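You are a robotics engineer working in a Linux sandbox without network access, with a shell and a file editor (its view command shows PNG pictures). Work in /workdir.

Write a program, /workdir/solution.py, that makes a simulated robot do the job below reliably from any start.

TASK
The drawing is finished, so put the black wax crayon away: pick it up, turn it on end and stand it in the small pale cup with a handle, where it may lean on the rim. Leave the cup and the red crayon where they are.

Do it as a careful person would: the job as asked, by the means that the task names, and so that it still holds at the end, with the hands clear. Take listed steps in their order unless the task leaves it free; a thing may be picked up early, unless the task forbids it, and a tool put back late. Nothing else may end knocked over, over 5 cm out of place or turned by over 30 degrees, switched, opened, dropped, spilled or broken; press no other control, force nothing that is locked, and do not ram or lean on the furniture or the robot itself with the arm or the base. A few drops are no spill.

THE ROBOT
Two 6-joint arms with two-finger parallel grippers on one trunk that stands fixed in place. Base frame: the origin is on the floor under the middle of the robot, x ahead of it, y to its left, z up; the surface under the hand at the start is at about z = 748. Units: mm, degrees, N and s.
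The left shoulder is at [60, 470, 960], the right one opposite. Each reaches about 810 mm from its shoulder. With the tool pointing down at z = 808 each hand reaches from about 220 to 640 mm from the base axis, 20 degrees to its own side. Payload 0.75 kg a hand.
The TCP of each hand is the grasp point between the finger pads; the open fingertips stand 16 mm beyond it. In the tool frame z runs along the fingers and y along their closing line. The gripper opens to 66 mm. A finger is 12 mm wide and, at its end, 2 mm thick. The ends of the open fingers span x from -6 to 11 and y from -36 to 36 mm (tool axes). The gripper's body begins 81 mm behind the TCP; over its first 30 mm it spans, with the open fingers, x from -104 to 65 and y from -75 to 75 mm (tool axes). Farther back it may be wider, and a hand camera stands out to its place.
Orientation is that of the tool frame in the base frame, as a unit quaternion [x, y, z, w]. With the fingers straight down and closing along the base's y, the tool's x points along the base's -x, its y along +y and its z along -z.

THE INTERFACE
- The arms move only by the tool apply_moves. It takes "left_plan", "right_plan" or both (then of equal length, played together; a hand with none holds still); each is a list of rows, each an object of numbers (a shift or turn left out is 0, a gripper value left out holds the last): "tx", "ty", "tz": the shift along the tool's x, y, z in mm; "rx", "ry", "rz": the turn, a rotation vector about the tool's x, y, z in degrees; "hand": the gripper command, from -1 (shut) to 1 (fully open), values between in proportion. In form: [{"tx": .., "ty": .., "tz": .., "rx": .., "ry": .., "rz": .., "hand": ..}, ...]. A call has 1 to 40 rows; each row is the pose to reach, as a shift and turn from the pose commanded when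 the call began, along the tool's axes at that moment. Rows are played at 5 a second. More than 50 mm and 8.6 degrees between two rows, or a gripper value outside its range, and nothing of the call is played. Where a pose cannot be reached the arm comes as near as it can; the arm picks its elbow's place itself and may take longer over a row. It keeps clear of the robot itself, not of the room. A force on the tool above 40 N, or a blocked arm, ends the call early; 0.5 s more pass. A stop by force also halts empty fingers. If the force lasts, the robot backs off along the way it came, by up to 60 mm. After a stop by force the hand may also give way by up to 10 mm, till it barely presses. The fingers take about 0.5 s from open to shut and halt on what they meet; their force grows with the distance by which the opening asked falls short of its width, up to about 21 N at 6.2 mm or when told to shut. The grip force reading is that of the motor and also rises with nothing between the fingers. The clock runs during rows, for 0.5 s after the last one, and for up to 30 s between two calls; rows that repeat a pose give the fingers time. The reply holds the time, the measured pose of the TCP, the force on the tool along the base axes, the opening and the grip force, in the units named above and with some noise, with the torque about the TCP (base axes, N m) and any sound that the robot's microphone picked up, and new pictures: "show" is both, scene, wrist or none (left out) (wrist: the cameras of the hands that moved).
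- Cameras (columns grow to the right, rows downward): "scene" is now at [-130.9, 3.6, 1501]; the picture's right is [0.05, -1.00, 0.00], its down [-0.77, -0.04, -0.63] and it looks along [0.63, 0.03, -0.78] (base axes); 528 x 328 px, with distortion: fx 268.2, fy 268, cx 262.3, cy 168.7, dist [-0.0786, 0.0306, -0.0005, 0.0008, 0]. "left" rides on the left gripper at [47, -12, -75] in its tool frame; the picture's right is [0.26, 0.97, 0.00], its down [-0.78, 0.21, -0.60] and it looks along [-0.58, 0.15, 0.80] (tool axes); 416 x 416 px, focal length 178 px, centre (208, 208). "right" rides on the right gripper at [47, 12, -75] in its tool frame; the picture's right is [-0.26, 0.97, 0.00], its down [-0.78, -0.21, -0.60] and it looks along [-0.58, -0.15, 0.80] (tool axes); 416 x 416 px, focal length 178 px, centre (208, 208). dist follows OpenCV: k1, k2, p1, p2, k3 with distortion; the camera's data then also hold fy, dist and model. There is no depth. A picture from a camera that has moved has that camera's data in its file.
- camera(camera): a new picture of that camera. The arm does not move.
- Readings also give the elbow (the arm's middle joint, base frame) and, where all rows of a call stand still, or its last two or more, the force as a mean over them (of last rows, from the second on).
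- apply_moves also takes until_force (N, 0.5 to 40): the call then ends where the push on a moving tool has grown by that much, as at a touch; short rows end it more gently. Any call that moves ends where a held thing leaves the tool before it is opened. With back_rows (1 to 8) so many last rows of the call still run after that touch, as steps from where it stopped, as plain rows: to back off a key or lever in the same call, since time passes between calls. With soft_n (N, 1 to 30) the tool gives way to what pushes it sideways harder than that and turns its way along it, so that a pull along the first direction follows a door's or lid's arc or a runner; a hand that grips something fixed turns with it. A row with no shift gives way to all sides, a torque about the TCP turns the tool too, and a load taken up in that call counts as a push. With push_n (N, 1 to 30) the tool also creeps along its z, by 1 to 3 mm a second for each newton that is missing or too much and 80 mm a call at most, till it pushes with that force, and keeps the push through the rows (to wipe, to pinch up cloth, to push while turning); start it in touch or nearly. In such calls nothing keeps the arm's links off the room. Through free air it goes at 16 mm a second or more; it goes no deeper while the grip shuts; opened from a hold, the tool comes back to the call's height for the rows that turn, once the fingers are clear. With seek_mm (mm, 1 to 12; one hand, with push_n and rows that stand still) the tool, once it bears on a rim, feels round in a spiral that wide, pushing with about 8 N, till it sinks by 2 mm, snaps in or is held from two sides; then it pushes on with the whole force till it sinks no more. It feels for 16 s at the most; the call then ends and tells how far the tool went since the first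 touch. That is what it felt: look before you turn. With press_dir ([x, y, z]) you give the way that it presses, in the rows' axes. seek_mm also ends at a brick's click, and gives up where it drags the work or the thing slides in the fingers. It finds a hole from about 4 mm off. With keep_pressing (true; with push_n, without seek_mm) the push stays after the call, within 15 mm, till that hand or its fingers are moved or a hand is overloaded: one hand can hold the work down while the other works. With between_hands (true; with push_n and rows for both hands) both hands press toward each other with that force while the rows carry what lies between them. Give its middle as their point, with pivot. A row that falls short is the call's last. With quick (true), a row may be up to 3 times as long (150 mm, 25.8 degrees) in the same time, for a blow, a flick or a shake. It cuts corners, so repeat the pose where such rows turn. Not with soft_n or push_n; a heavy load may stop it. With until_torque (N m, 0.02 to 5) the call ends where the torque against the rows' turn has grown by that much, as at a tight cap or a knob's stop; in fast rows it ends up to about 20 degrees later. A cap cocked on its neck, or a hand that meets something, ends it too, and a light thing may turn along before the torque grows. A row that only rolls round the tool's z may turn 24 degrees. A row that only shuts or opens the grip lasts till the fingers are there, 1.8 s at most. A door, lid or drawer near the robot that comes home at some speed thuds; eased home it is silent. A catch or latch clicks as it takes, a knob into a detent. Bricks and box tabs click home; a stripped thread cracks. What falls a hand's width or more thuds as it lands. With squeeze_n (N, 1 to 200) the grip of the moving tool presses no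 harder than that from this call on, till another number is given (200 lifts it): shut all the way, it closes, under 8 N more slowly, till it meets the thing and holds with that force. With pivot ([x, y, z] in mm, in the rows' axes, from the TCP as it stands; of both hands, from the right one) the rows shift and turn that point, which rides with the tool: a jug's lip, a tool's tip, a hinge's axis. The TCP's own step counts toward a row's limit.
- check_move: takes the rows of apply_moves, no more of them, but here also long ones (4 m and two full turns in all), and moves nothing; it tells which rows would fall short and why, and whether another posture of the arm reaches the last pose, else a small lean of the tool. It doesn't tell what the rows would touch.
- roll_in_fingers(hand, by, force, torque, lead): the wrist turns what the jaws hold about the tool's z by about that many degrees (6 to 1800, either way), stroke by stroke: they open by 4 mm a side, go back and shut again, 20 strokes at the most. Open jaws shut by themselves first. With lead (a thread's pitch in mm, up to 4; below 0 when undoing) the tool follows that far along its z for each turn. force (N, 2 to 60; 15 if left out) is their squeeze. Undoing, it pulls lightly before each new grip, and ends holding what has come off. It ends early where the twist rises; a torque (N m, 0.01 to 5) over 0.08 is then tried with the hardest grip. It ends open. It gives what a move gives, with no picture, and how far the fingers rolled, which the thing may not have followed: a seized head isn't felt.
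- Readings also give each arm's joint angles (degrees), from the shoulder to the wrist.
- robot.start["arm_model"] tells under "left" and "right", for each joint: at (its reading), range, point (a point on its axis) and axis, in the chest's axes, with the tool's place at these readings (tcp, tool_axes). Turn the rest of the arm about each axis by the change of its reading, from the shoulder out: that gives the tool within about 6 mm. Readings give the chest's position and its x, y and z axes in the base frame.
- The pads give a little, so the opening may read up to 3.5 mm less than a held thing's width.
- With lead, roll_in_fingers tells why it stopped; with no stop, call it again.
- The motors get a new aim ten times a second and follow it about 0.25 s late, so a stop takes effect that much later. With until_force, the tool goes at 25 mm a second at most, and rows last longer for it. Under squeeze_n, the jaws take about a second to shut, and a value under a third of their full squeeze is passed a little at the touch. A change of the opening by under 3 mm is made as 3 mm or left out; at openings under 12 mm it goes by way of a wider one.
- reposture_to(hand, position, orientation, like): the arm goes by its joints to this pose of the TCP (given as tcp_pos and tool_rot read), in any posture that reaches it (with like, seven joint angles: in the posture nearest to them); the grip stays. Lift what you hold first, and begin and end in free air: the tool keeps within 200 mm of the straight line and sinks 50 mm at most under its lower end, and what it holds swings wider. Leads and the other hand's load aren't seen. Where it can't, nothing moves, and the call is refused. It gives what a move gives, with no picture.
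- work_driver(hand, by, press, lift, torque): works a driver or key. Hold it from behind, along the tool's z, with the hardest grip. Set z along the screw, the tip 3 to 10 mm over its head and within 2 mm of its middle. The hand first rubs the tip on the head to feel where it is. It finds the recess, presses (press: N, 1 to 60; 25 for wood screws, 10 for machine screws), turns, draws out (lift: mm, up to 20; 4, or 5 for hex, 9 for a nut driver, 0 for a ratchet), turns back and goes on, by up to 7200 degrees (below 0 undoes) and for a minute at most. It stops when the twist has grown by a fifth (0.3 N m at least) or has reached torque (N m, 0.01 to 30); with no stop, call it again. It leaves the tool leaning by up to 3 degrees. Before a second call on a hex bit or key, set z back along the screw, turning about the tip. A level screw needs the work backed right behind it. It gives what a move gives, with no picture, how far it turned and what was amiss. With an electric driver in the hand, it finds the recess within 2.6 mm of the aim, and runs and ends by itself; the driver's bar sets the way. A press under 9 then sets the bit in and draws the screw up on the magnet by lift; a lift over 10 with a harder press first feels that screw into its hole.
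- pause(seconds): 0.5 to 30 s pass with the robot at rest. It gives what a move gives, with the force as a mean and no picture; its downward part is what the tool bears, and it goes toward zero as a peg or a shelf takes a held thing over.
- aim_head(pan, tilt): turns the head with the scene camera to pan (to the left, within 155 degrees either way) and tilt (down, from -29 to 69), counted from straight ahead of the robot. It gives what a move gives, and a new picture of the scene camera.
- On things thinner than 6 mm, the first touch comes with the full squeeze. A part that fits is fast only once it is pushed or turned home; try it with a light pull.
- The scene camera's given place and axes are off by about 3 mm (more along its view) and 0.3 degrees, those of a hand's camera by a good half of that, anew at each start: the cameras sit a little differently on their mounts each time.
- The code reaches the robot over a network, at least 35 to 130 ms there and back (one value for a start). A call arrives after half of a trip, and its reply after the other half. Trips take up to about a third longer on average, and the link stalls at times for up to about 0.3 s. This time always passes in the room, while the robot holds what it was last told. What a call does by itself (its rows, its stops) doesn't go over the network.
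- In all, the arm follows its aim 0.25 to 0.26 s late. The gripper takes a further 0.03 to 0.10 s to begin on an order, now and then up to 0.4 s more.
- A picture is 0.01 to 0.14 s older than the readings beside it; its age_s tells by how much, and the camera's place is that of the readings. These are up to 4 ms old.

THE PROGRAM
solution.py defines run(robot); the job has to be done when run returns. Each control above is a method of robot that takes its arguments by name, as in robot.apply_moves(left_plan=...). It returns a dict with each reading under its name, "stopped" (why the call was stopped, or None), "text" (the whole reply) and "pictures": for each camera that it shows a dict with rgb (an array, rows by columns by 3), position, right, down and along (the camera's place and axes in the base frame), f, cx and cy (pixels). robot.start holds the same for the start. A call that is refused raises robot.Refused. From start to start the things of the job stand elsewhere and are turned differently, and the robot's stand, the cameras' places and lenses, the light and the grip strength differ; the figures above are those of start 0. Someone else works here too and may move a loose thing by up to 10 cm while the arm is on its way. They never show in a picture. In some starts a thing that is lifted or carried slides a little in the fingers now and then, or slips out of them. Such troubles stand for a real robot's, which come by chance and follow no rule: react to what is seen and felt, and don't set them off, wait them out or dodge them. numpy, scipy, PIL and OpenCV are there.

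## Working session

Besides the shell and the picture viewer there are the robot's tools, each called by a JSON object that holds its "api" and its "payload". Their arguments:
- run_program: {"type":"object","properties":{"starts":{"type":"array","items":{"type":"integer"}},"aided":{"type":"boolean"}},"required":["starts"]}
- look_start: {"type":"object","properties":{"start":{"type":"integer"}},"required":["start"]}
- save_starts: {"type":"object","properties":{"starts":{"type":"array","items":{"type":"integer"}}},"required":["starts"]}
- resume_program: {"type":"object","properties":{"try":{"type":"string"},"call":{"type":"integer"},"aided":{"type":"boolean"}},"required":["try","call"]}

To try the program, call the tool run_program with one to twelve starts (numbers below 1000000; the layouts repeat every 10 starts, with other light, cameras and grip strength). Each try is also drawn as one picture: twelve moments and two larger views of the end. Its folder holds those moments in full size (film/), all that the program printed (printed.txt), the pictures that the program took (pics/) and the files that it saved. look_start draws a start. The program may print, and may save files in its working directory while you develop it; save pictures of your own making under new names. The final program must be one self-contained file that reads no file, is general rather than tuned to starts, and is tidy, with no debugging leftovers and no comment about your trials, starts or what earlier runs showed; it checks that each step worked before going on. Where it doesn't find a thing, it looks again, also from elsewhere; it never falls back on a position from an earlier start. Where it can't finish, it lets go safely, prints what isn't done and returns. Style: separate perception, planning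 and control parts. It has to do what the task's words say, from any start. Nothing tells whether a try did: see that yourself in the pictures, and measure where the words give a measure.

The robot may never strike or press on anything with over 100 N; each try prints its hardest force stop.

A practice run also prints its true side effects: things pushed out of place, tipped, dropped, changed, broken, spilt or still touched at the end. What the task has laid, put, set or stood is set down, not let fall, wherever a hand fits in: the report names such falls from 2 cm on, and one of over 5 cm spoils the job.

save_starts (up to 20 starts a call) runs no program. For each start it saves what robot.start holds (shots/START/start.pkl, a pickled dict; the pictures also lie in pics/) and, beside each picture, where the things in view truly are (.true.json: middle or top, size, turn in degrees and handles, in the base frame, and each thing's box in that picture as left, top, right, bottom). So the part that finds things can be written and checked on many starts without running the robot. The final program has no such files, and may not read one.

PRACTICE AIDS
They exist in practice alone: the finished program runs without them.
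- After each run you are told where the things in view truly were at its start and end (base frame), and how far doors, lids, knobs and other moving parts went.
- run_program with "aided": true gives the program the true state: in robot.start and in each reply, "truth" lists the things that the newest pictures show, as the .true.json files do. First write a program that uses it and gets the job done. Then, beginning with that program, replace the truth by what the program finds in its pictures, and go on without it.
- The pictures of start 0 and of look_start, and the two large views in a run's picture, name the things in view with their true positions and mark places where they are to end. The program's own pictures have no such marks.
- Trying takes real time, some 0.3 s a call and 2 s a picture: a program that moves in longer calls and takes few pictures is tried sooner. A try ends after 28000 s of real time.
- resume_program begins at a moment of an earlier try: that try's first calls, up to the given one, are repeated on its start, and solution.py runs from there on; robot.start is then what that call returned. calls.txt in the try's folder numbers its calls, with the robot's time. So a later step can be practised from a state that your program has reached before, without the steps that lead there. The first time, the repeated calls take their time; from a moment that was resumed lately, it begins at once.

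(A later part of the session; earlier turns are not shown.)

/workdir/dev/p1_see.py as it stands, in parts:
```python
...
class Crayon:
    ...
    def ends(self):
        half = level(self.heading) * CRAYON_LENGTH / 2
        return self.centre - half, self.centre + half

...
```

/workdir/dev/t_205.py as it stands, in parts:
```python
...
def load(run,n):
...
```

{"api": "run_program", "payload": {"starts": [220,221,222,223,224,225,226,227,228,229,232,235]}}

```text
start 220: the program ran to its end; ended at 66 s after 54 calls; force stops 0; side effects: none; picture: runs/032_start220/film.png
truly, at the start (base frame, mm): wax crayon middle [301.0, -27.0, 753.0], turned 77.0 degrees; espresso cup top [415.0, 116.0, 755.0], turned 92.0 degrees; espresso cup middle [414.0, 133.0, 777.0], turned 92.0 degrees; wax crayon middle [340.0, -318.0, 753.0], turned -170.0 degrees
truly, at the end (base frame, mm): wax crayon middle [426.0, 130.0, 796.0], turned 124.0 degrees; espresso cup top [415.0, 116.0, 755.0], turned 92.0 degrees; wax crayon middle [340.0, -318.0, 753.0], turned -170.0 degrees; espresso cup middle [414.0, 133.0, 777.0], turned 92.0 degrees
The black crayon stands in the cup.

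start 221: the program ran to its end; ended at 69 s after 54 calls; force stops 0; side effects: none; picture: runs/032_start221/film.png
truly, at the start (base frame, mm): wax crayon middle [376.0, -103.0, 753.0], turned 47.0 degrees; espresso cup top [248.0, 45.0, 755.0], turned -120.0 degrees; espresso cup middle [239.0, 30.0, 777.0], turned -120.0 degrees; wax crayon middle [343.0, -301.0, 753.0], turned -170.0 degrees
truly, at the end (base frame, mm): wax crayon middle [245.0, 47.0, 788.0], turned -153.0 degrees; espresso cup top [248.0, 45.0, 755.0], turned -120.0 degrees; wax crayon middle [343.0, -301.0, 753.0], turned -170.0 degrees
The black crayon stands in the cup.

start 222: the program ran to its end; ended at 56 s after 48 calls; force stops 0; side effects: none; picture: runs/032_start222/film.png
truly, at the start (base frame, mm): wax crayon middle [457.0, 59.0, 753.0], turned -11.0 degrees; espresso cup top [387.0, 352.0, 755.0], turned -103.0 degrees; espresso cup middle [383.0, 335.0, 777.0], turned -103.0 degrees
truly, at the end (base frame, mm): wax crayon middle [392.0, 356.0, 797.0], turned -52.0 degrees; espresso cup top [387.0, 352.0, 755.0], turned -103.0 degrees; espresso cup middle [383.0, 335.0, 777.0], turned -103.0 degrees; wax crayon middle [340.0, -78.0, 753.0], turned -170.0 degrees
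The black crayon stands in the cup.

start 223: the program ran to its end; ended at 66 s after 54 calls; force stops 0; side effects: none; picture: runs/032_start223/film.png
truly, at the start (base frame, mm): wax crayon middle [307.0, -81.0, 753.0], turned -111.0 degrees; espresso cup top [458.0, -12.0, 755.0], turned -63.0 degrees; wax crayon middle [471.0, -251.0, 753.0], turned -170.0 degrees; espresso cup middle [466.0, -27.0, 777.0], turned -63.0 degrees
truly, at the end (base frame, mm): wax crayon middle [474.0, -9.0, 796.0], turned -74.0 degrees; espresso cup top [458.0, -12.0, 755.0], turned -62.0 degrees; wax crayon middle [471.0, -251.0, 753.0], turned -170.0 degrees
The black crayon stands in the cup.

start 224: the program ran to its end; ended at 92 s after 69 calls; force stops 0; side effects: none; picture: runs/032_start224/film.png
truly, at the start (base frame, mm): wax crayon middle [330.0, -246.0, 753.0], turned -69.0 degrees; espresso cup top [277.0, 10.0, 755.0], turned -150.0 degrees; espresso cup middle [262.0, 1.0, 777.0], turned -150.0 degrees; wax crayon middle [340.0, -328.0, 753.0], turned -170.0 degrees; cut glass vase middle [770.0, -55.0, 866.0], turned 90.0 degrees
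truly, at the end (base frame, mm): wax crayon middle [280.0, 13.0, 788.0], turned 4.0 degrees; espresso cup top [277.0, 10.0, 755.0], turned -150.0 degrees; wax crayon middle [340.0, -328.0, 753.0], turned -170.0 degrees
Looking again: the crayon isn't where it was seen.
The black crayon stands in the cup.

start 225: the program ran to its end; ended at 65 s after 55 calls; force stops 0; side effects: none; picture: runs/032_start225/film.png
truly, at the start (base frame, mm): wax crayon middle [270.0, 131.0, 753.0], turned 34.0 degrees; espresso cup top [376.0, 91.0, 755.0], turned 24.0 degrees; espresso cup middle [392.0, 98.0, 777.0], turned 24.0 degrees; wax crayon middle [340.0, -92.0, 753.0], turned -170.0 degrees; cut glass vase middle [770.0, -55.0, 866.0], turned 90.0 degrees
truly, at the end (base frame, mm): wax crayon middle [374.0, 77.0, 793.0], turned -21.0 degrees; espresso cup top [376.0, 91.0, 755.0], turned 24.0 degrees; espresso cup middle [392.0, 98.0, 777.0], turned 24.0 degrees; wax crayon middle [340.0, -92.0, 753.0], turned -170.0 degrees
The black crayon stands in the cup.

start 226: the program ran to its end; ended at 80 s after 64 calls; force stops 0; side effects: none; picture: runs/032_start226/film.png
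truly, at the start (base frame, mm): wax crayon middle [269.0, -49.0, 753.0], turned 60.0 degrees; espresso cup top [403.0, 84.0, 755.0], turned 22.0 degrees; espresso cup middle [419.0, 90.0, 777.0], turned 22.0 degrees; wax crayon middle [390.0, -165.0, 753.0], turned -170.0 degrees
truly, at the end (base frame, mm): wax crayon middle [416.0, 93.0, 795.0], turned -105.0 degrees; espresso cup top [403.0, 84.0, 755.0], turned 22.0 degrees; wax crayon middle [390.0, -165.0, 753.0], turned -170.0 degrees; espresso cup middle [419.0, 90.0, 777.0], turned 22.0 degrees
Looking again: the crayon isn't where it was seen.
The black crayon stands in the cup.

start 227: the program ran to its end; ended at 74 s after 59 calls; force stops 0; side effects: none; picture: runs/032_start227/film.png
truly, at the start (base frame, mm): wax crayon middle [384.0, -207.0, 753.0], turned 124.0 degrees; espresso cup top [286.0, 110.0, 755.0], turned 147.0 degrees; espresso cup middle [271.0, 120.0, 777.0], turned 147.0 degrees; wax crayon middle [340.0, -293.0, 753.0], turned -170.0 degrees
truly, at the end (base frame, mm): wax crayon middle [281.0, 126.0, 795.0], turned -167.0 degrees; espresso cup top [286.0, 110.0, 755.0], turned 147.0 degrees; wax crayon middle [340.0, -293.0, 753.0], turned -170.0 degrees; espresso cup middle [271.0, 120.0, 777.0], turned 147.0 degrees
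The black crayon stands in the cup.

start 228: the program ran to its end; ended at 86 s after 62 calls; force stops 0; side effects: none; picture: runs/032_start228/film.png
truly, at the start (base frame, mm): wax crayon middle [375.0, 50.0, 753.0], turned -135.0 degrees; espresso cup top [356.0, 210.0, 755.0], turned -19.0 degrees; wax crayon middle [340.0, -52.0, 753.0], turned -170.0 degrees; espresso cup middle [373.0, 204.0, 777.0], turned -19.0 degrees; cut glass vase middle [770.0, -5.0, 866.0], turned 90.0 degrees
truly, at the end (base frame, mm): wax crayon middle [353.0, 205.0, 797.0], turned 98.0 degrees; espresso cup middle [373.0, 204.0, 777.0], turned -19.0 degrees
Looking again: the crayon isn't where it was seen.
The black crayon stands in the cup.

start 229: the program ran to its end; ended at 66 s after 54 calls; force stops 0; side effects: none; picture: runs/032_start229/film.png
truly, at the start (base frame, mm): wax crayon middle [306.0, -14.0, 753.0], turned -14.0 degrees; espresso cup top [328.0, 117.0, 755.0], turned -92.0 degrees; espresso cup middle [327.0, 100.0, 777.0], turned -92.0 degrees; wax crayon middle [309.0, -301.0, 753.0], turned -170.0 degrees
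truly, at the end (base frame, mm): wax crayon middle [330.0, 118.0, 788.0], turned 123.0 degrees; espresso cup top [328.0, 117.0, 755.0], turned -92.0 degrees; wax crayon middle [309.0, -301.0, 753.0], turned -170.0 degrees; espresso cup middle [327.0, 100.0, 777.0], turned -92.0 degrees
The black crayon stands in the cup.

start 232: the program ran to its end; ended at 76 s after 61 calls; force stops 0; side effects: none; picture: runs/032_start232/film.png
truly, at the start (base frame, mm): wax crayon middle [457.0, 60.0, 753.0], turned -11.0 degrees; espresso cup top [387.0, 352.0, 755.0], turned -103.0 degrees; espresso cup middle [383.0, 335.0, 777.0], turned -103.0 degrees
truly, at the end (base frame, mm): wax crayon middle [389.0, 359.0, 797.0], turned 135.0 degrees; espresso cup top [387.0, 352.0, 755.0], turned -103.0 degrees; espresso cup middle [383.0, 335.0, 777.0], turned -103.0 degrees; wax crayon middle [340.0, -78.0, 753.0], turned -170.0 degrees
Looking again: the crayon isn't where it was seen.
The black crayon stands in the cup.

start 235: the program ran to its end; ended at 65 s after 53 calls; force stops 0; side effects: none; picture: runs/032_start235/film.png
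truly, at the start (base frame, mm): wax crayon middle [270.0, 131.0, 753.0], turned 34.0 degrees; espresso cup top [376.0, 91.0, 755.0], turned 24.0 degrees; espresso cup middle [392.0, 98.0, 777.0], turned 24.0 degrees; wax crayon middle [340.0, -92.0, 753.0], turned -170.0 degrees
truly, at the end (base frame, mm): wax crayon middle [375.0, 77.0, 794.0], turned -5.0 degrees; espresso cup top [376.0, 91.0, 755.0], turned 24.0 degrees; espresso cup middle [392.0, 98.0, 777.0], turned 24.0 degrees; wax crayon middle [340.0, -92.0, 753.0], turned -170.0 degrees
The black crayon stands in the cup.
```

```bash
cd /workdir && python3 - <<'EOF'
import glob,json,numpy as np,cv2,re
from PIL import Image,ImageDraw
cups={0:(415,116),1:(248,45),2:(387,352),3:(458,-12),4:(277,10),5:(376,91),6:(403,84),7:(286,110),8:(356,210),9:(328,117)}
ds=sorted(glob.glob('runs/032_start*')); o=Image.new('RGB',(6*300,4*300))
for i,d in enumerate(ds):
    k=int(d.split('start')[1]); p=sorted(glob.glob(d+'/pics/*_scene.png'))[-1]; j=json.load(open(p[:-3]+'json'))
    A=np.array([j['right'],j['down'],j['along']]); s=A@(np.r_[cups[k%10],795]-j['position']); u,v=s[:2]/s[2]*j['f']+(j['cx'],j['cy'])
    im=Image.open(p).crop((int(u-30),int(v-30),int(u+30),int(v+30))).resize((300,300),Image.LANCZOS); ImageDraw.Draw(im).text((4,4),str(k),fill='cyan')
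    o.paste(im,(300*(i%6),600*(i//6)))
    h=sorted(glob.glob(d+'/pics/*_left.png')+glob.glob(d+'/pics/*_right.png'))[-1]
    o.paste(Image.open(h).rotate(180).resize((300,300),Image.LANCZOS),(300*(i%6),600*(i//6)+300))
o.save('tmp/ends.png')
EOF
```

```text
(no output)
```

View /workdir/tmp/ends.png

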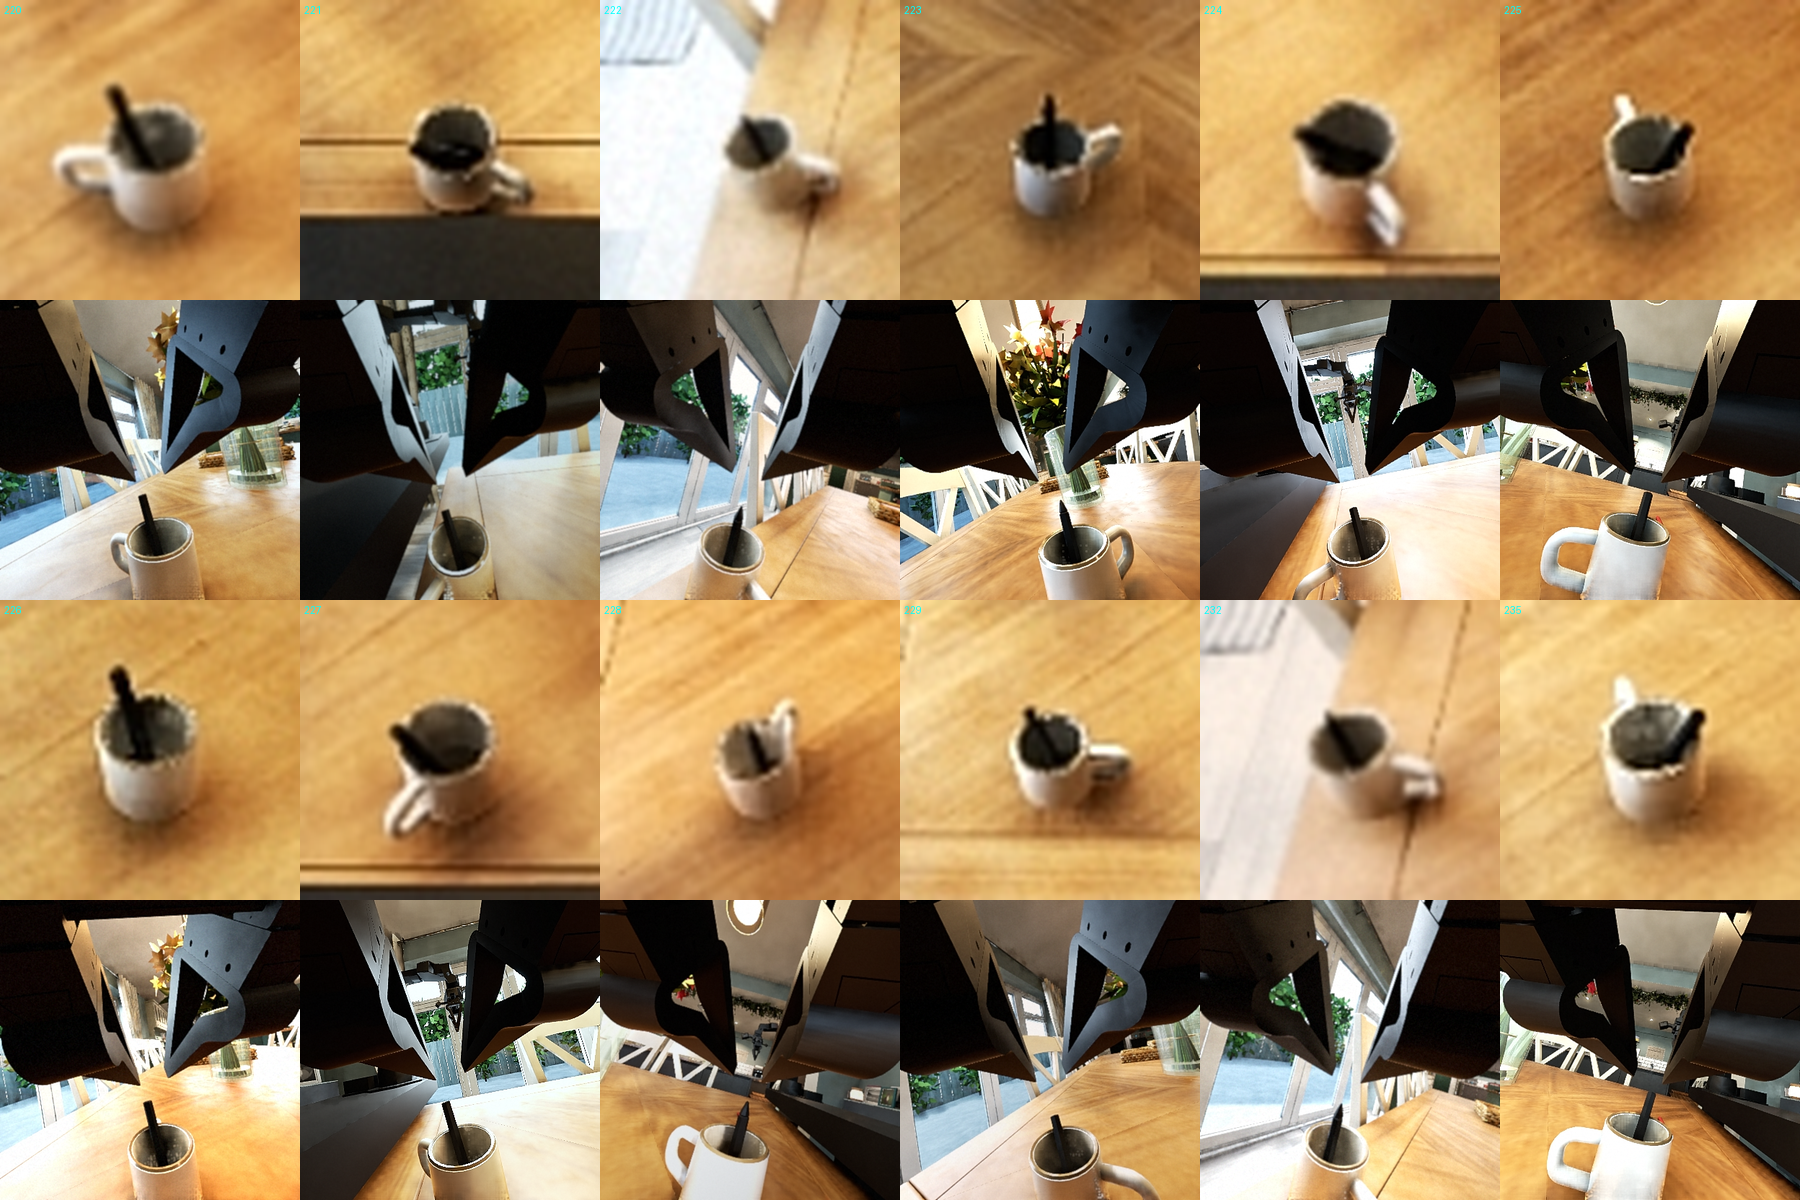

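{"api": "run_program", "payload": {"starts": [240,241,242,243,244,245,246,247,248,249,251,254]}}

```text
start 240: the program ran to its end; ended at 68 s after 57 calls; force stops 0; side effects: none; picture: runs/033_start240/film.png
truly, at the start (base frame, mm): wax crayon middle [301.0, -27.0, 753.0], turned 77.0 degrees; espresso cup top [415.0, 116.0, 755.0], turned 92.0 degrees; espresso cup middle [414.0, 133.0, 777.0], turned 92.0 degrees; wax crayon middle [340.0, -318.0, 753.0], turned -170.0 degrees
truly, at the end (base frame, mm): wax crayon middle [419.0, 117.0, 788.0], turned 120.0 degrees; espresso cup top [415.0, 116.0, 755.0], turned 92.0 degrees; wax crayon middle [340.0, -318.0, 753.0], turned -170.0 degrees; espresso cup middle [414.0, 133.0, 777.0], turned 92.0 degrees
The black crayon stands in the cup.

start 241: the program ran to its end; ended at 75 s after 56 calls; force stops 0; side effects: none; picture: runs/033_start241/film.png
truly, at the start (base frame, mm): wax crayon middle [376.0, -103.0, 753.0], turned 47.0 degrees; espresso cup top [248.0, 45.0, 755.0], turned -120.0 degrees; espresso cup middle [239.0, 30.0, 777.0], turned -120.0 degrees; wax crayon middle [343.0, -301.0, 753.0], turned -170.0 degrees
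truly, at the end (base frame, mm): wax crayon middle [242.0, 60.0, 795.0], turned -163.0 degrees; espresso cup top [248.0, 45.0, 755.0], turned -120.0 degrees; wax crayon middle [343.0, -301.0, 753.0], turned -170.0 degrees
The black crayon stands in the cup.

start 242: the program ran to its end; ended at 61 s after 51 calls; force stops 0; side effects: none; picture: runs/033_start242/film.png
truly, at the start (base frame, mm): wax crayon middle [457.0, 59.0, 753.0], turned -11.0 degrees; espresso cup top [387.0, 352.0, 755.0], turned -103.0 degrees; espresso cup middle [383.0, 335.0, 777.0], turned -103.0 degrees; wax crayon middle [340.0, -78.0, 753.0], turned -170.0 degrees
truly, at the end (base frame, mm): wax crayon middle [398.0, 363.0, 796.0], turned -59.0 degrees; espresso cup top [387.0, 352.0, 755.0], turned -103.0 degrees; espresso cup middle [383.0, 335.0, 777.0], turned -103.0 degrees; wax crayon middle [340.0, -78.0, 753.0], turned -170.0 degrees
The black crayon stands in the cup.

start 243: the program ran to its end; ended at 99 s after 82 calls; force stops 0; side effects: none; picture: runs/033_start243/film.png
truly, at the start (base frame, mm): wax crayon middle [307.0, -81.0, 753.0], turned -111.0 degrees; espresso cup top [458.0, -12.0, 755.0], turned -63.0 degrees; wax crayon middle [471.0, -251.0, 753.0], turned -170.0 degrees; espresso cup middle [466.0, -27.0, 777.0], turned -63.0 degrees; cut glass vase middle [770.0, -55.0, 866.0], turned 90.0 degrees; mixed bouquet middle [771.0, -40.0, 1038.0], turned 90.0 degrees
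truly, at the end (base frame, mm): wax crayon middle [474.0, -12.0, 796.0], turned -106.0 degrees; espresso cup top [458.0, -12.0, 755.0], turned -62.0 degrees; wax crayon middle [471.0, -251.0, 753.0], turned -170.0 degrees
The black crayon stands in the cup.

start 244: the program ran to its end; ended at 65 s after 53 calls; force stops 0; side effects: none; picture: runs/033_start244/film.png
truly, at the start (base frame, mm): wax crayon middle [330.0, -246.0, 753.0], turned -69.0 degrees; espresso cup top [277.0, 10.0, 755.0], turned -150.0 degrees; espresso cup middle [262.0, 1.0, 777.0], turned -150.0 degrees; wax crayon middle [340.0, -328.0, 753.0], turned -170.0 degrees
truly, at the end (base frame, mm): wax crayon middle [278.0, 18.0, 796.0], turned 18.0 degrees; espresso cup top [277.0, 10.0, 755.0], turned -149.0 degrees; wax crayon middle [340.0, -328.0, 753.0], turned -170.0 degrees
The black crayon stands in the cup.

start 245: the program ran to its end; ended at 65 s after 52 calls; force stops 0; side effects: none; picture: runs/033_start245/film.png
truly, at the start (base frame, mm): wax crayon middle [270.0, 131.0, 753.0], turned 34.0 degrees; espresso cup top [376.0, 91.0, 755.0], turned 24.0 degrees; wax crayon middle [340.0, -92.0, 753.0], turned -170.0 degrees; espresso cup middle [392.0, 98.0, 777.0], turned 24.0 degrees
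truly, at the end (base frame, mm): wax crayon middle [375.0, 88.0, 788.0], turned -39.0 degrees; espresso cup top [376.0, 91.0, 755.0], turned 24.0 degrees; espresso cup middle [392.0, 98.0, 777.0], turned 24.0 degrees; wax crayon middle [340.0, -92.0, 753.0], turned -170.0 degrees
The black crayon stands in the cup.

start 246: the program ran to its end; ended at 68 s after 56 calls; force stops 0; side effects: none; picture: runs/033_start246/film.png
truly, at the start (base frame, mm): wax crayon middle [269.0, -49.0, 753.0], turned 60.0 degrees; espresso cup top [403.0, 84.0, 755.0], turned 22.0 degrees; espresso cup middle [419.0, 91.0, 777.0], turned 22.0 degrees; wax crayon middle [390.0, -165.0, 753.0], turned -170.0 degrees
truly, at the end (base frame, mm): wax crayon middle [416.0, 94.0, 796.0], turned 130.0 degrees; espresso cup top [403.0, 84.0, 755.0], turned 22.0 degrees; wax crayon middle [390.0, -165.0, 753.0], turned -170.0 degrees; espresso cup middle [419.0, 91.0, 777.0], turned 22.0 degrees
The black crayon stands in the cup.

start 247: the program ran to its end; ended at 73 s after 54 calls; force stops 0; side effects: none; picture: runs/033_start247/film.png
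truly, at the start (base frame, mm): wax crayon middle [384.0, -207.0, 753.0], turned 124.0 degrees; espresso cup top [286.0, 110.0, 755.0], turned 147.0 degrees; espresso cup middle [271.0, 120.0, 777.0], turned 147.0 degrees; wax crayon middle [340.0, -293.0, 753.0], turned -170.0 degrees; mixed bouquet middle [771.0, 10.0, 1038.0], turned 90.0 degrees
truly, at the end (base frame, mm): wax crayon middle [281.0, 127.0, 796.0], turned -154.0 degrees; espresso cup top [286.0, 110.0, 755.0], turned 147.0 degrees; wax crayon middle [340.0, -293.0, 753.0], turned -170.0 degrees; espresso cup middle [271.0, 120.0, 777.0], turned 147.0 degrees
The black crayon stands in the cup.

start 248: the program ran to its end; ended at 92 s after 66 calls; force stops 0; side effects: none; picture: runs/033_start248/film.png
truly, at the start (base frame, mm): wax crayon middle [375.0, 50.0, 753.0], turned -135.0 degrees; espresso cup top [356.0, 210.0, 755.0], turned -19.0 degrees; wax crayon middle [340.0, -52.0, 753.0], turned -170.0 degrees; espresso cup middle [373.0, 204.0, 777.0], turned -19.0 degrees; cut glass vase middle [770.0, -5.0, 866.0], turned 90.0 degrees
truly, at the end (base frame, mm): wax crayon middle [355.0, 194.0, 795.0], turned 128.0 degrees; espresso cup top [356.0, 210.0, 755.0], turned -19.0 degrees; espresso cup middle [373.0, 204.0, 777.0], turned -19.0 degrees
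Looking again: the crayon isn't where it was seen.
The black crayon stands in the cup.

start 249: the program ran to its end; ended at 82 s after 63 calls; force stops 0; side effects: none; picture: runs/033_start249/film.png
truly, at the start (base frame, mm): wax crayon middle [306.0, -14.0, 753.0], turned -14.0 degrees; espresso cup top [328.0, 117.0, 755.0], turned -92.0 degrees; espresso cup middle [327.0, 100.0, 777.0], turned -92.0 degrees; wax crayon middle [309.0, -301.0, 753.0], turned -170.0 degrees
truly, at the end (base frame, mm): wax crayon middle [334.0, 122.0, 797.0], turned -157.0 degrees; espresso cup top [328.0, 117.0, 755.0], turned -92.0 degrees; wax crayon middle [309.0, -301.0, 753.0], turned -170.0 degrees; espresso cup middle [328.0, 100.0, 777.0], turned -92.0 degrees
Looking again: the crayon isn't where it was seen.
The black crayon stands in the cup.

start 251: the program ran to its end; ended at 85 s after 63 calls; force stops 0; side effects: none; picture: runs/033_start251/film.png
truly, at the start (base frame, mm): wax crayon middle [376.0, -103.0, 753.0], turned 47.0 degrees; espresso cup top [248.0, 45.0, 755.0], turned -120.0 degrees; wax crayon middle [343.0, -301.0, 753.0], turned -170.0 degrees; espresso cup middle [239.0, 30.0, 777.0], turned -120.0 degrees
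truly, at the end (base frame, mm): wax crayon middle [239.0, 60.0, 795.0], turned 41.0 degrees; espresso cup top [248.0, 45.0, 755.0], turned -120.0 degrees; wax crayon middle [343.0, -301.0, 753.0], turned -170.0 degrees
Looking again: the crayon isn't where it was seen.
The black crayon stands in the cup.

start 254: the program ran to its end; ended at 64 s after 53 calls; force stops 0; side effects: none; picture: runs/033_start254/film.png
truly, at the start (base frame, mm): wax crayon middle [330.0, -246.0, 753.0], turned -69.0 degrees; espresso cup top [277.0, 10.0, 755.0], turned -150.0 degrees; wax crayon middle [340.0, -328.0, 753.0], turned -170.0 degrees; espresso cup middle [262.0, 1.0, 777.0], turned -150.0 degrees; mixed bouquet middle [771.0, -40.0, 1038.0], turned 90.0 degrees
truly, at the end (base frame, mm): wax crayon middle [274.0, 17.0, 797.0], turned 23.0 degrees; espresso cup top [277.0, 10.0, 755.0], turned -150.0 degrees; wax crayon middle [340.0, -328.0, 753.0], turned -170.0 degrees
The black crayon stands in the cup.
```

{"api": "run_program", "payload": {"starts": [5310,5321,5332,5343,5354,5365,5376,5387,5398,5409,5413,5426]}}

```text
start 5310: the program ran to its end; ended at 86 s after 69 calls; force stops 0; side effects: none; picture: runs/034_start5310/film.png
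truly, at the start (base frame, mm): wax crayon middle [301.0, -27.0, 753.0], turned 77.0 degrees; espresso cup top [415.0, 116.0, 755.0], turned 92.0 degrees; espresso cup middle [414.0, 133.0, 777.0], turned 92.0 degrees; wax crayon middle [340.0, -318.0, 753.0], turned -170.0 degrees
truly, at the end (base frame, mm): wax crayon middle [414.0, 119.0, 788.0], turned 55.0 degrees; espresso cup top [415.0, 116.0, 755.0], turned 92.0 degrees; wax crayon middle [340.0, -318.0, 753.0], turned -170.0 degrees; espresso cup middle [414.0, 133.0, 777.0], turned 92.0 degrees
Looking again: the crayon isn't where it was seen.
The black crayon stands in the cup.

start 5321: the program ran to its end; ended at 71 s after 56 calls; force stops 0; side effects: none; picture: runs/034_start5321/film.png
truly, at the start (base frame, mm): wax crayon middle [376.0, -103.0, 753.0], turned 47.0 degrees; wax crayon middle [343.0, -301.0, 753.0], turned -170.0 degrees; espresso cup middle [239.0, 30.0, 777.0], turned -120.0 degrees
truly, at the end (base frame, mm): wax crayon middle [246.0, 48.0, 788.0], turned -148.0 degrees; espresso cup top [248.0, 45.0, 755.0], turned -120.0 degrees; wax crayon middle [343.0, -301.0, 753.0], turned -170.0 degrees
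The black crayon stands in the cup.

start 5332: the program ran to its end; ended at 58 s after 48 calls; force stops 0; side effects: none; picture: runs/034_start5332/film.png
truly, at the start (base frame, mm): wax crayon middle [457.0, 59.0, 753.0], turned -11.0 degrees; espresso cup top [387.0, 352.0, 755.0], turned -103.0 degrees; espresso cup middle [383.0, 335.0, 777.0], turned -103.0 degrees
truly, at the end (base frame, mm): wax crayon middle [394.0, 363.0, 794.0], turned -52.0 degrees; espresso cup top [387.0, 352.0, 755.0], turned -103.0 degrees; espresso cup middle [383.0, 335.0, 777.0], turned -103.0 degrees; wax crayon middle [340.0, -78.0, 753.0], turned -170.0 degrees
The black crayon stands in the cup.

start 5343: the program ran to its end; ended at 98 s after 84 calls; force stops 0; side effects: none; picture: runs/034_start5343/film.png
truly, at the start (base frame, mm): wax crayon middle [307.0, -80.0, 753.0], turned -111.0 degrees; espresso cup top [458.0, -12.0, 755.0], turned -62.0 degrees; espresso cup middle [466.0, -27.0, 777.0], turned -62.0 degrees; wax crayon middle [471.0, -251.0, 753.0], turned -170.0 degrees; mixed bouquet middle [771.0, -40.0, 1038.0], turned 90.0 degrees; cut glass vase middle [770.0, -55.0, 866.0], turned 90.0 degrees
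truly, at the end (base frame, mm): wax crayon middle [474.0, -8.0, 796.0], turned 115.0 degrees; espresso cup top [458.0, -12.0, 755.0], turned -62.0 degrees; wax crayon middle [471.0, -251.0, 753.0], turned -170.0 degrees
The black crayon stands in the cup.

start 5354: the program ran to its end; ended at 81 s after 66 calls; force stops 0; side effects: none; picture: runs/034_start5354/film.png
truly, at the start (base frame, mm): wax crayon middle [330.0, -246.0, 753.0], turned -69.0 degrees; espresso cup top [277.0, 10.0, 755.0], turned -150.0 degrees; wax crayon middle [340.0, -328.0, 753.0], turned -170.0 degrees; espresso cup middle [262.0, 1.0, 777.0], turned -150.0 degrees
truly, at the end (base frame, mm): wax crayon middle [274.0, 19.0, 797.0], turned -96.0 degrees; espresso cup top [277.0, 10.0, 755.0], turned -150.0 degrees; wax crayon middle [340.0, -328.0, 753.0], turned -170.0 degrees
Looking again: the crayon isn't where it was seen.
Looking again: no hand can get at the crayon.
Looking again: no hand can get at the crayon.
The black crayon stands in the cup.

start 5365: the program ran to its end; ended at 62 s after 53 calls; force stops 0; side effects: none; picture: runs/034_start5365/film.png
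truly, at the start (base frame, mm): wax crayon middle [270.0, 131.0, 753.0], turned 34.0 degrees; espresso cup top [376.0, 91.0, 755.0], turned 24.0 degrees; wax crayon middle [340.0, -92.0, 753.0], turned -170.0 degrees; espresso cup middle [392.0, 98.0, 777.0], turned 24.0 degrees; cut glass vase middle [770.0, -55.0, 866.0], turned 90.0 degrees
truly, at the end (base frame, mm): wax crayon middle [374.0, 77.0, 794.0], turned -18.0 degrees; espresso cup top [376.0, 91.0, 755.0], turned 24.0 degrees; espresso cup middle [392.0, 98.0, 777.0], turned 24.0 degrees; wax crayon middle [340.0, -92.0, 753.0], turned -170.0 degrees
The black crayon stands in the cup.

start 5376: the program ran to its end; ended at 90 s after 68 calls; force stops 0; side effects: none; picture: runs/034_start5376/film.png
truly, at the start (base frame, mm): wax crayon middle [269.0, -49.0, 753.0], turned 60.0 degrees; espresso cup top [403.0, 84.0, 755.0], turned 22.0 degrees; espresso cup middle [419.0, 90.0, 777.0], turned 22.0 degrees; wax crayon middle [390.0, -165.0, 753.0], turned -170.0 degrees
truly, at the end (base frame, mm): wax crayon middle [400.0, 100.0, 795.0], turned -91.0 degrees; espresso cup top [403.0, 84.0, 755.0], turned 22.0 degrees; wax crayon middle [390.0, -165.0, 753.0], turned -170.0 degrees; espresso cup middle [419.0, 90.0, 777.0], turned 22.0 degrees
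Looking again: the crayon isn't where it was seen.
The black crayon stands in the cup.

start 5387: the program ran to its end; ended at 75 s after 60 calls; force stops 0; side effects: none; picture: runs/034_start5387/film.png
truly, at the start (base frame, mm): wax crayon middle [384.0, -207.0, 753.0], turned 124.0 degrees; espresso cup top [286.0, 110.0, 755.0], turned 147.0 degrees; espresso cup middle [271.0, 120.0, 777.0], turned 147.0 degrees; wax crayon middle [340.0, -293.0, 753.0], turned -170.0 degrees
truly, at the end (base frame, mm): wax crayon middle [281.0, 126.0, 795.0], turned -172.0 degrees; espresso cup top [286.0, 110.0, 755.0], turned 147.0 degrees; wax crayon middle [340.0, -293.0, 753.0], turned -170.0 degrees; espresso cup middle [271.0, 120.0, 777.0], turned 147.0 degrees
The black crayon stands in the cup.

start 5398: the program ran to its end; ended at 74 s after 54 calls; force stops 0; side effects: none; picture: runs/034_start5398/film.png
truly, at the start (base frame, mm): wax crayon middle [375.0, 50.0, 753.0], turned -135.0 degrees; espresso cup top [356.0, 210.0, 755.0], turned -19.0 degrees; espresso cup middle [373.0, 204.0, 777.0], turned -19.0 degrees; wax crayon middle [340.0, -52.0, 753.0], turned -170.0 degrees
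truly, at the end (base frame, mm): wax crayon middle [356.0, 194.0, 795.0], turned 6.0 degrees; espresso cup middle [373.0, 204.0, 777.0], turned -19.0 degrees
The black crayon stands in the cup.

start 5409: the program ran to its end; ended at 69 s after 53 calls; force stops 0; side effects: none; picture: runs/034_start5409/film.png
truly, at the start (base frame, mm): wax crayon middle [306.0, -14.0, 753.0], turned -14.0 degrees; espresso cup top [328.0, 117.0, 755.0], turned -92.0 degrees; espresso cup middle [327.0, 100.0, 777.0], turned -92.0 degrees; wax crayon middle [309.0, -301.0, 753.0], turned -170.0 degrees
truly, at the end (base frame, mm): wax crayon middle [332.0, 117.0, 788.0], turned 122.0 degrees; espresso cup top [328.0, 117.0, 755.0], turned -92.0 degrees; wax crayon middle [309.0, -301.0, 753.0], turned -170.0 degrees; espresso cup middle [327.0, 100.0, 777.0], turned -92.0 degrees
The black crayon stands in the cup.

start 5413: the program ran to its end; ended at 63 s after 51 calls; force stops 0; side effects: none; picture: runs/034_start5413/film.png
truly, at the start (base frame, mm): wax crayon middle [307.0, -81.0, 753.0], turned -111.0 degrees; espresso cup top [458.0, -12.0, 755.0], turned -63.0 degrees; wax crayon middle [471.0, -251.0, 753.0], turned -170.0 degrees; espresso cup middle [466.0, -27.0, 777.0], turned -63.0 degrees; cut glass vase middle [770.0, -55.0, 866.0], turned 90.0 degrees; mixed bouquet middle [771.0, -40.0, 1038.0], turned 90.0 degrees
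truly, at the end (base frame, mm): wax crayon middle [474.0, -12.0, 796.0], turned -57.0 degrees; espresso cup top [458.0, -12.0, 755.0], turned -62.0 degrees; wax crayon middle [471.0, -251.0, 753.0], turned -170.0 degrees
The black crayon stands in the cup.

start 5426: the program ran to its end; ended at 74 s after 62 calls; force stops 0; side effects: none; picture: runs/034_start5426/film.png
truly, at the start (base frame, mm): wax crayon middle [269.0, -49.0, 753.0], turned 60.0 degrees; espresso cup top [403.0, 84.0, 755.0], turned 22.0 degrees; wax crayon middle [390.0, -165.0, 753.0], turned -170.0 degrees; espresso cup middle [419.0, 91.0, 777.0], turned 22.0 degrees
truly, at the end (base frame, mm): wax crayon middle [416.0, 92.0, 795.0], turned 16.0 degrees; espresso cup top [403.0, 84.0, 755.0], turned 22.0 degrees; wax crayon middle [390.0, -165.0, 753.0], turned -170.0 degrees; espresso cup middle [419.0, 91.0, 777.0], turned 22.0 degrees
Looking again: the crayon isn't where it was seen.
The black crayon stands in the cup.
```

```bash
cd /workdir && python3 - <<'EOF'
import glob,json,numpy as np
from PIL import Image,ImageDraw
cups={0:(415,116),1:(248,45),2:(387,352),3:(458,-12),4:(277,10),5:(376,91),6:(403,84),7:(286,110),8:(356,210),9:(328,117)}
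ds=sorted(glob.glob('runs/03[34]_start*')); S=220; o=Image.new('RGB',(8*S,6*S))
for i,d in enumerate(ds):
    k=int(d.split('start')[1]); p=sorted(glob.glob(d+'/pics/*_scene.png'))[-1]; j=json.load(open(p[:-3]+'json'))
    A=np.array([j['right'],j['down'],j['along']]); s=A@(np.r_[cups[k%10],795]-j['position']); u,v=s[:2]/s[2]*j['f']+(j['cx'],j['cy'])
    im=Image.open(p).crop((int(u-30),int(v-30),int(u+30),int(v+30))).resize((S,S),Image.LANCZOS); ImageDraw.Draw(im).text((4,4),str(k),fill='blue')
    o.paste(im,(S*(i%8),2*S*(i//8)))
    h=sorted(glob.glob(d+'/pics/*_left.png')+glob.glob(d+'/pics/*_right.png'))[-1]
    o.paste(Image.open(h).rotate(180).crop((88,176,328,416)).resize((S,S),Image.LANCZOS),(S*(i%8),2*S*(i//8)+S))
o.save('tmp/ends.png')
EOF
cut -c1-110 runs/034_start5354/calls.txt | sed -n 1,34p; cmp solution.py dev/final_032.py && echo unchanged
```

```text
1 0.2 s check_move
2 3.9 s apply_moves
3 4.1 s check_move
4 5.9 s apply_moves
5 7.0 s aim_head
6 8.6 s check_move
7 11.9 s apply_moves
8 12.0 s camera
9 13.5 s apply_moves
10 14.4 s apply_moves
11 14.5 s camera
12 15.8 s apply_moves
13 16.0 s check_move
14 19.1 s apply_moves
15 20.2 s aim_head
16 21.8 s aim_head
17 23.2 s aim_head
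18 24.9 s aim_head
19 26.4 s aim_head
20 26.9 s check_move
21 29.7 s apply_moves
22 29.8 s camera
23 31.3 s apply_moves
24 31.4 s camera
25 32.4 s apply_moves
26 32.5 s camera
27 33.5 s apply_moves
28 34.7 s apply_moves
29 35.8 s apply_moves
30 37.0 s apply_moves
31 38.1 s apply_moves
32 39.3 s apply_moves
33 40.5 s apply_moves
34 41.6 s apply_moves
unchanged
```

View /workdir/tmp/ends.png

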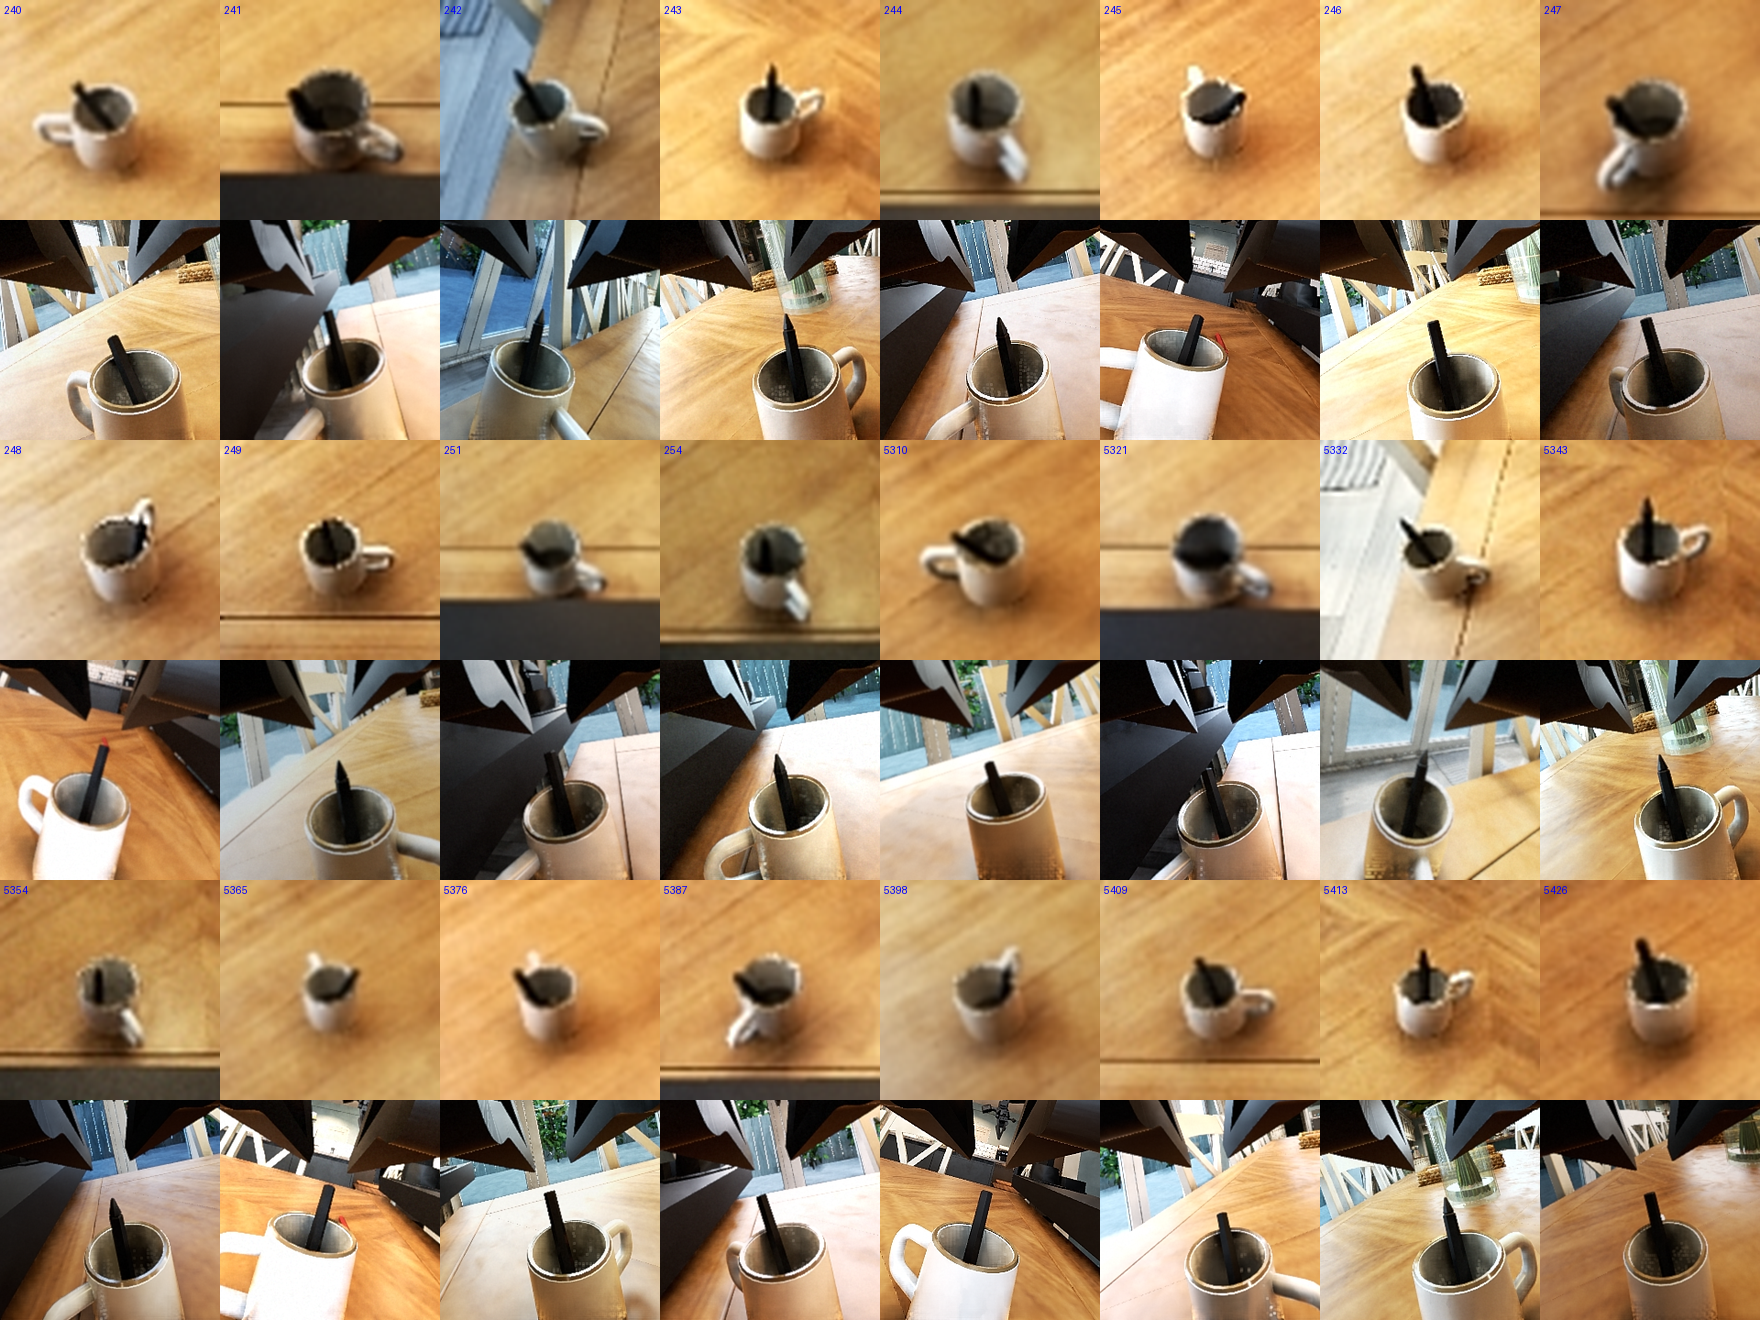

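View /workdir/runs/034_start5354/film.png

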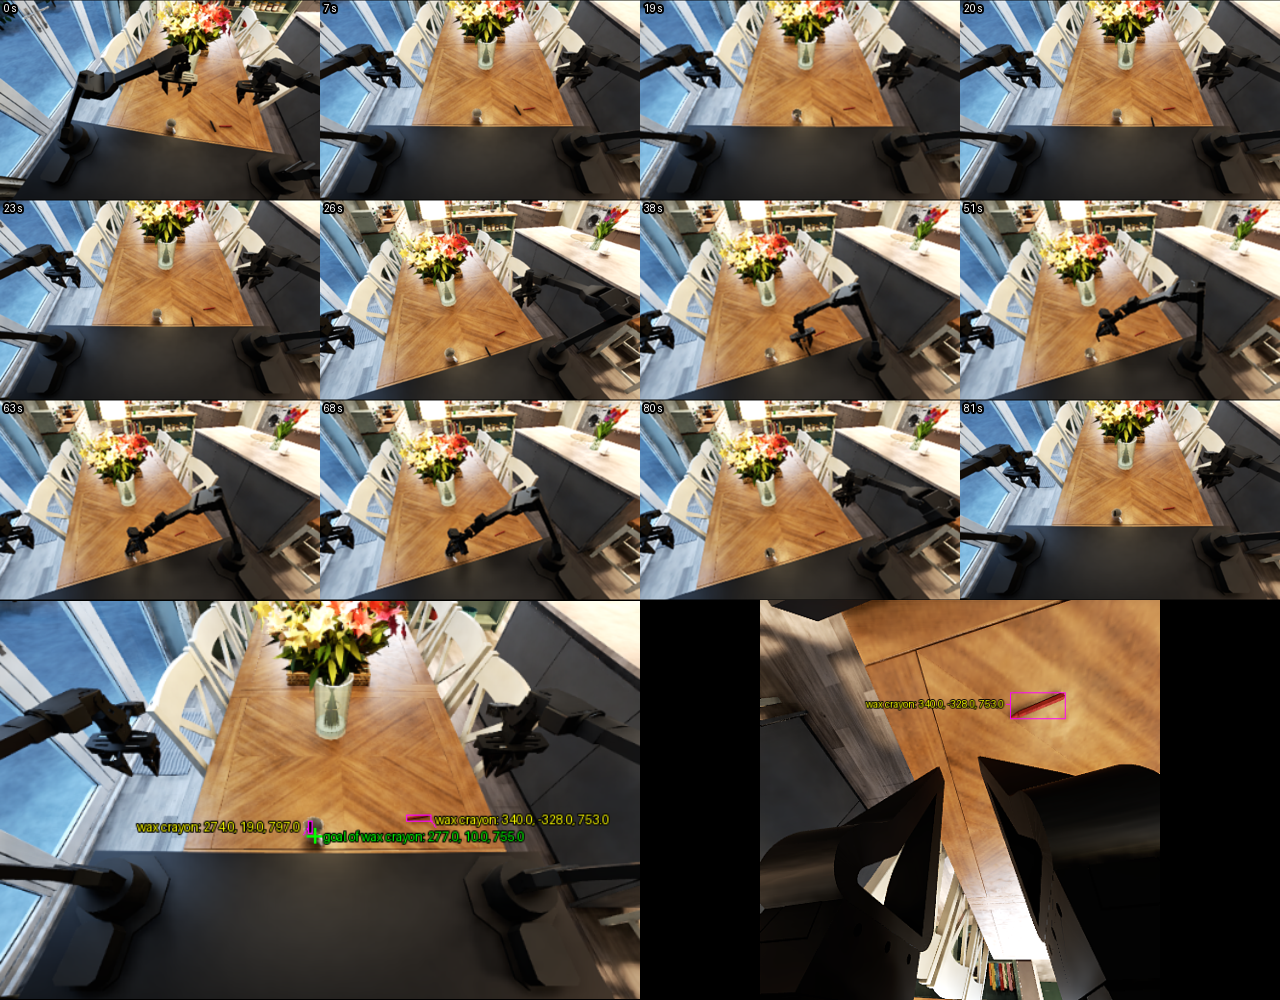

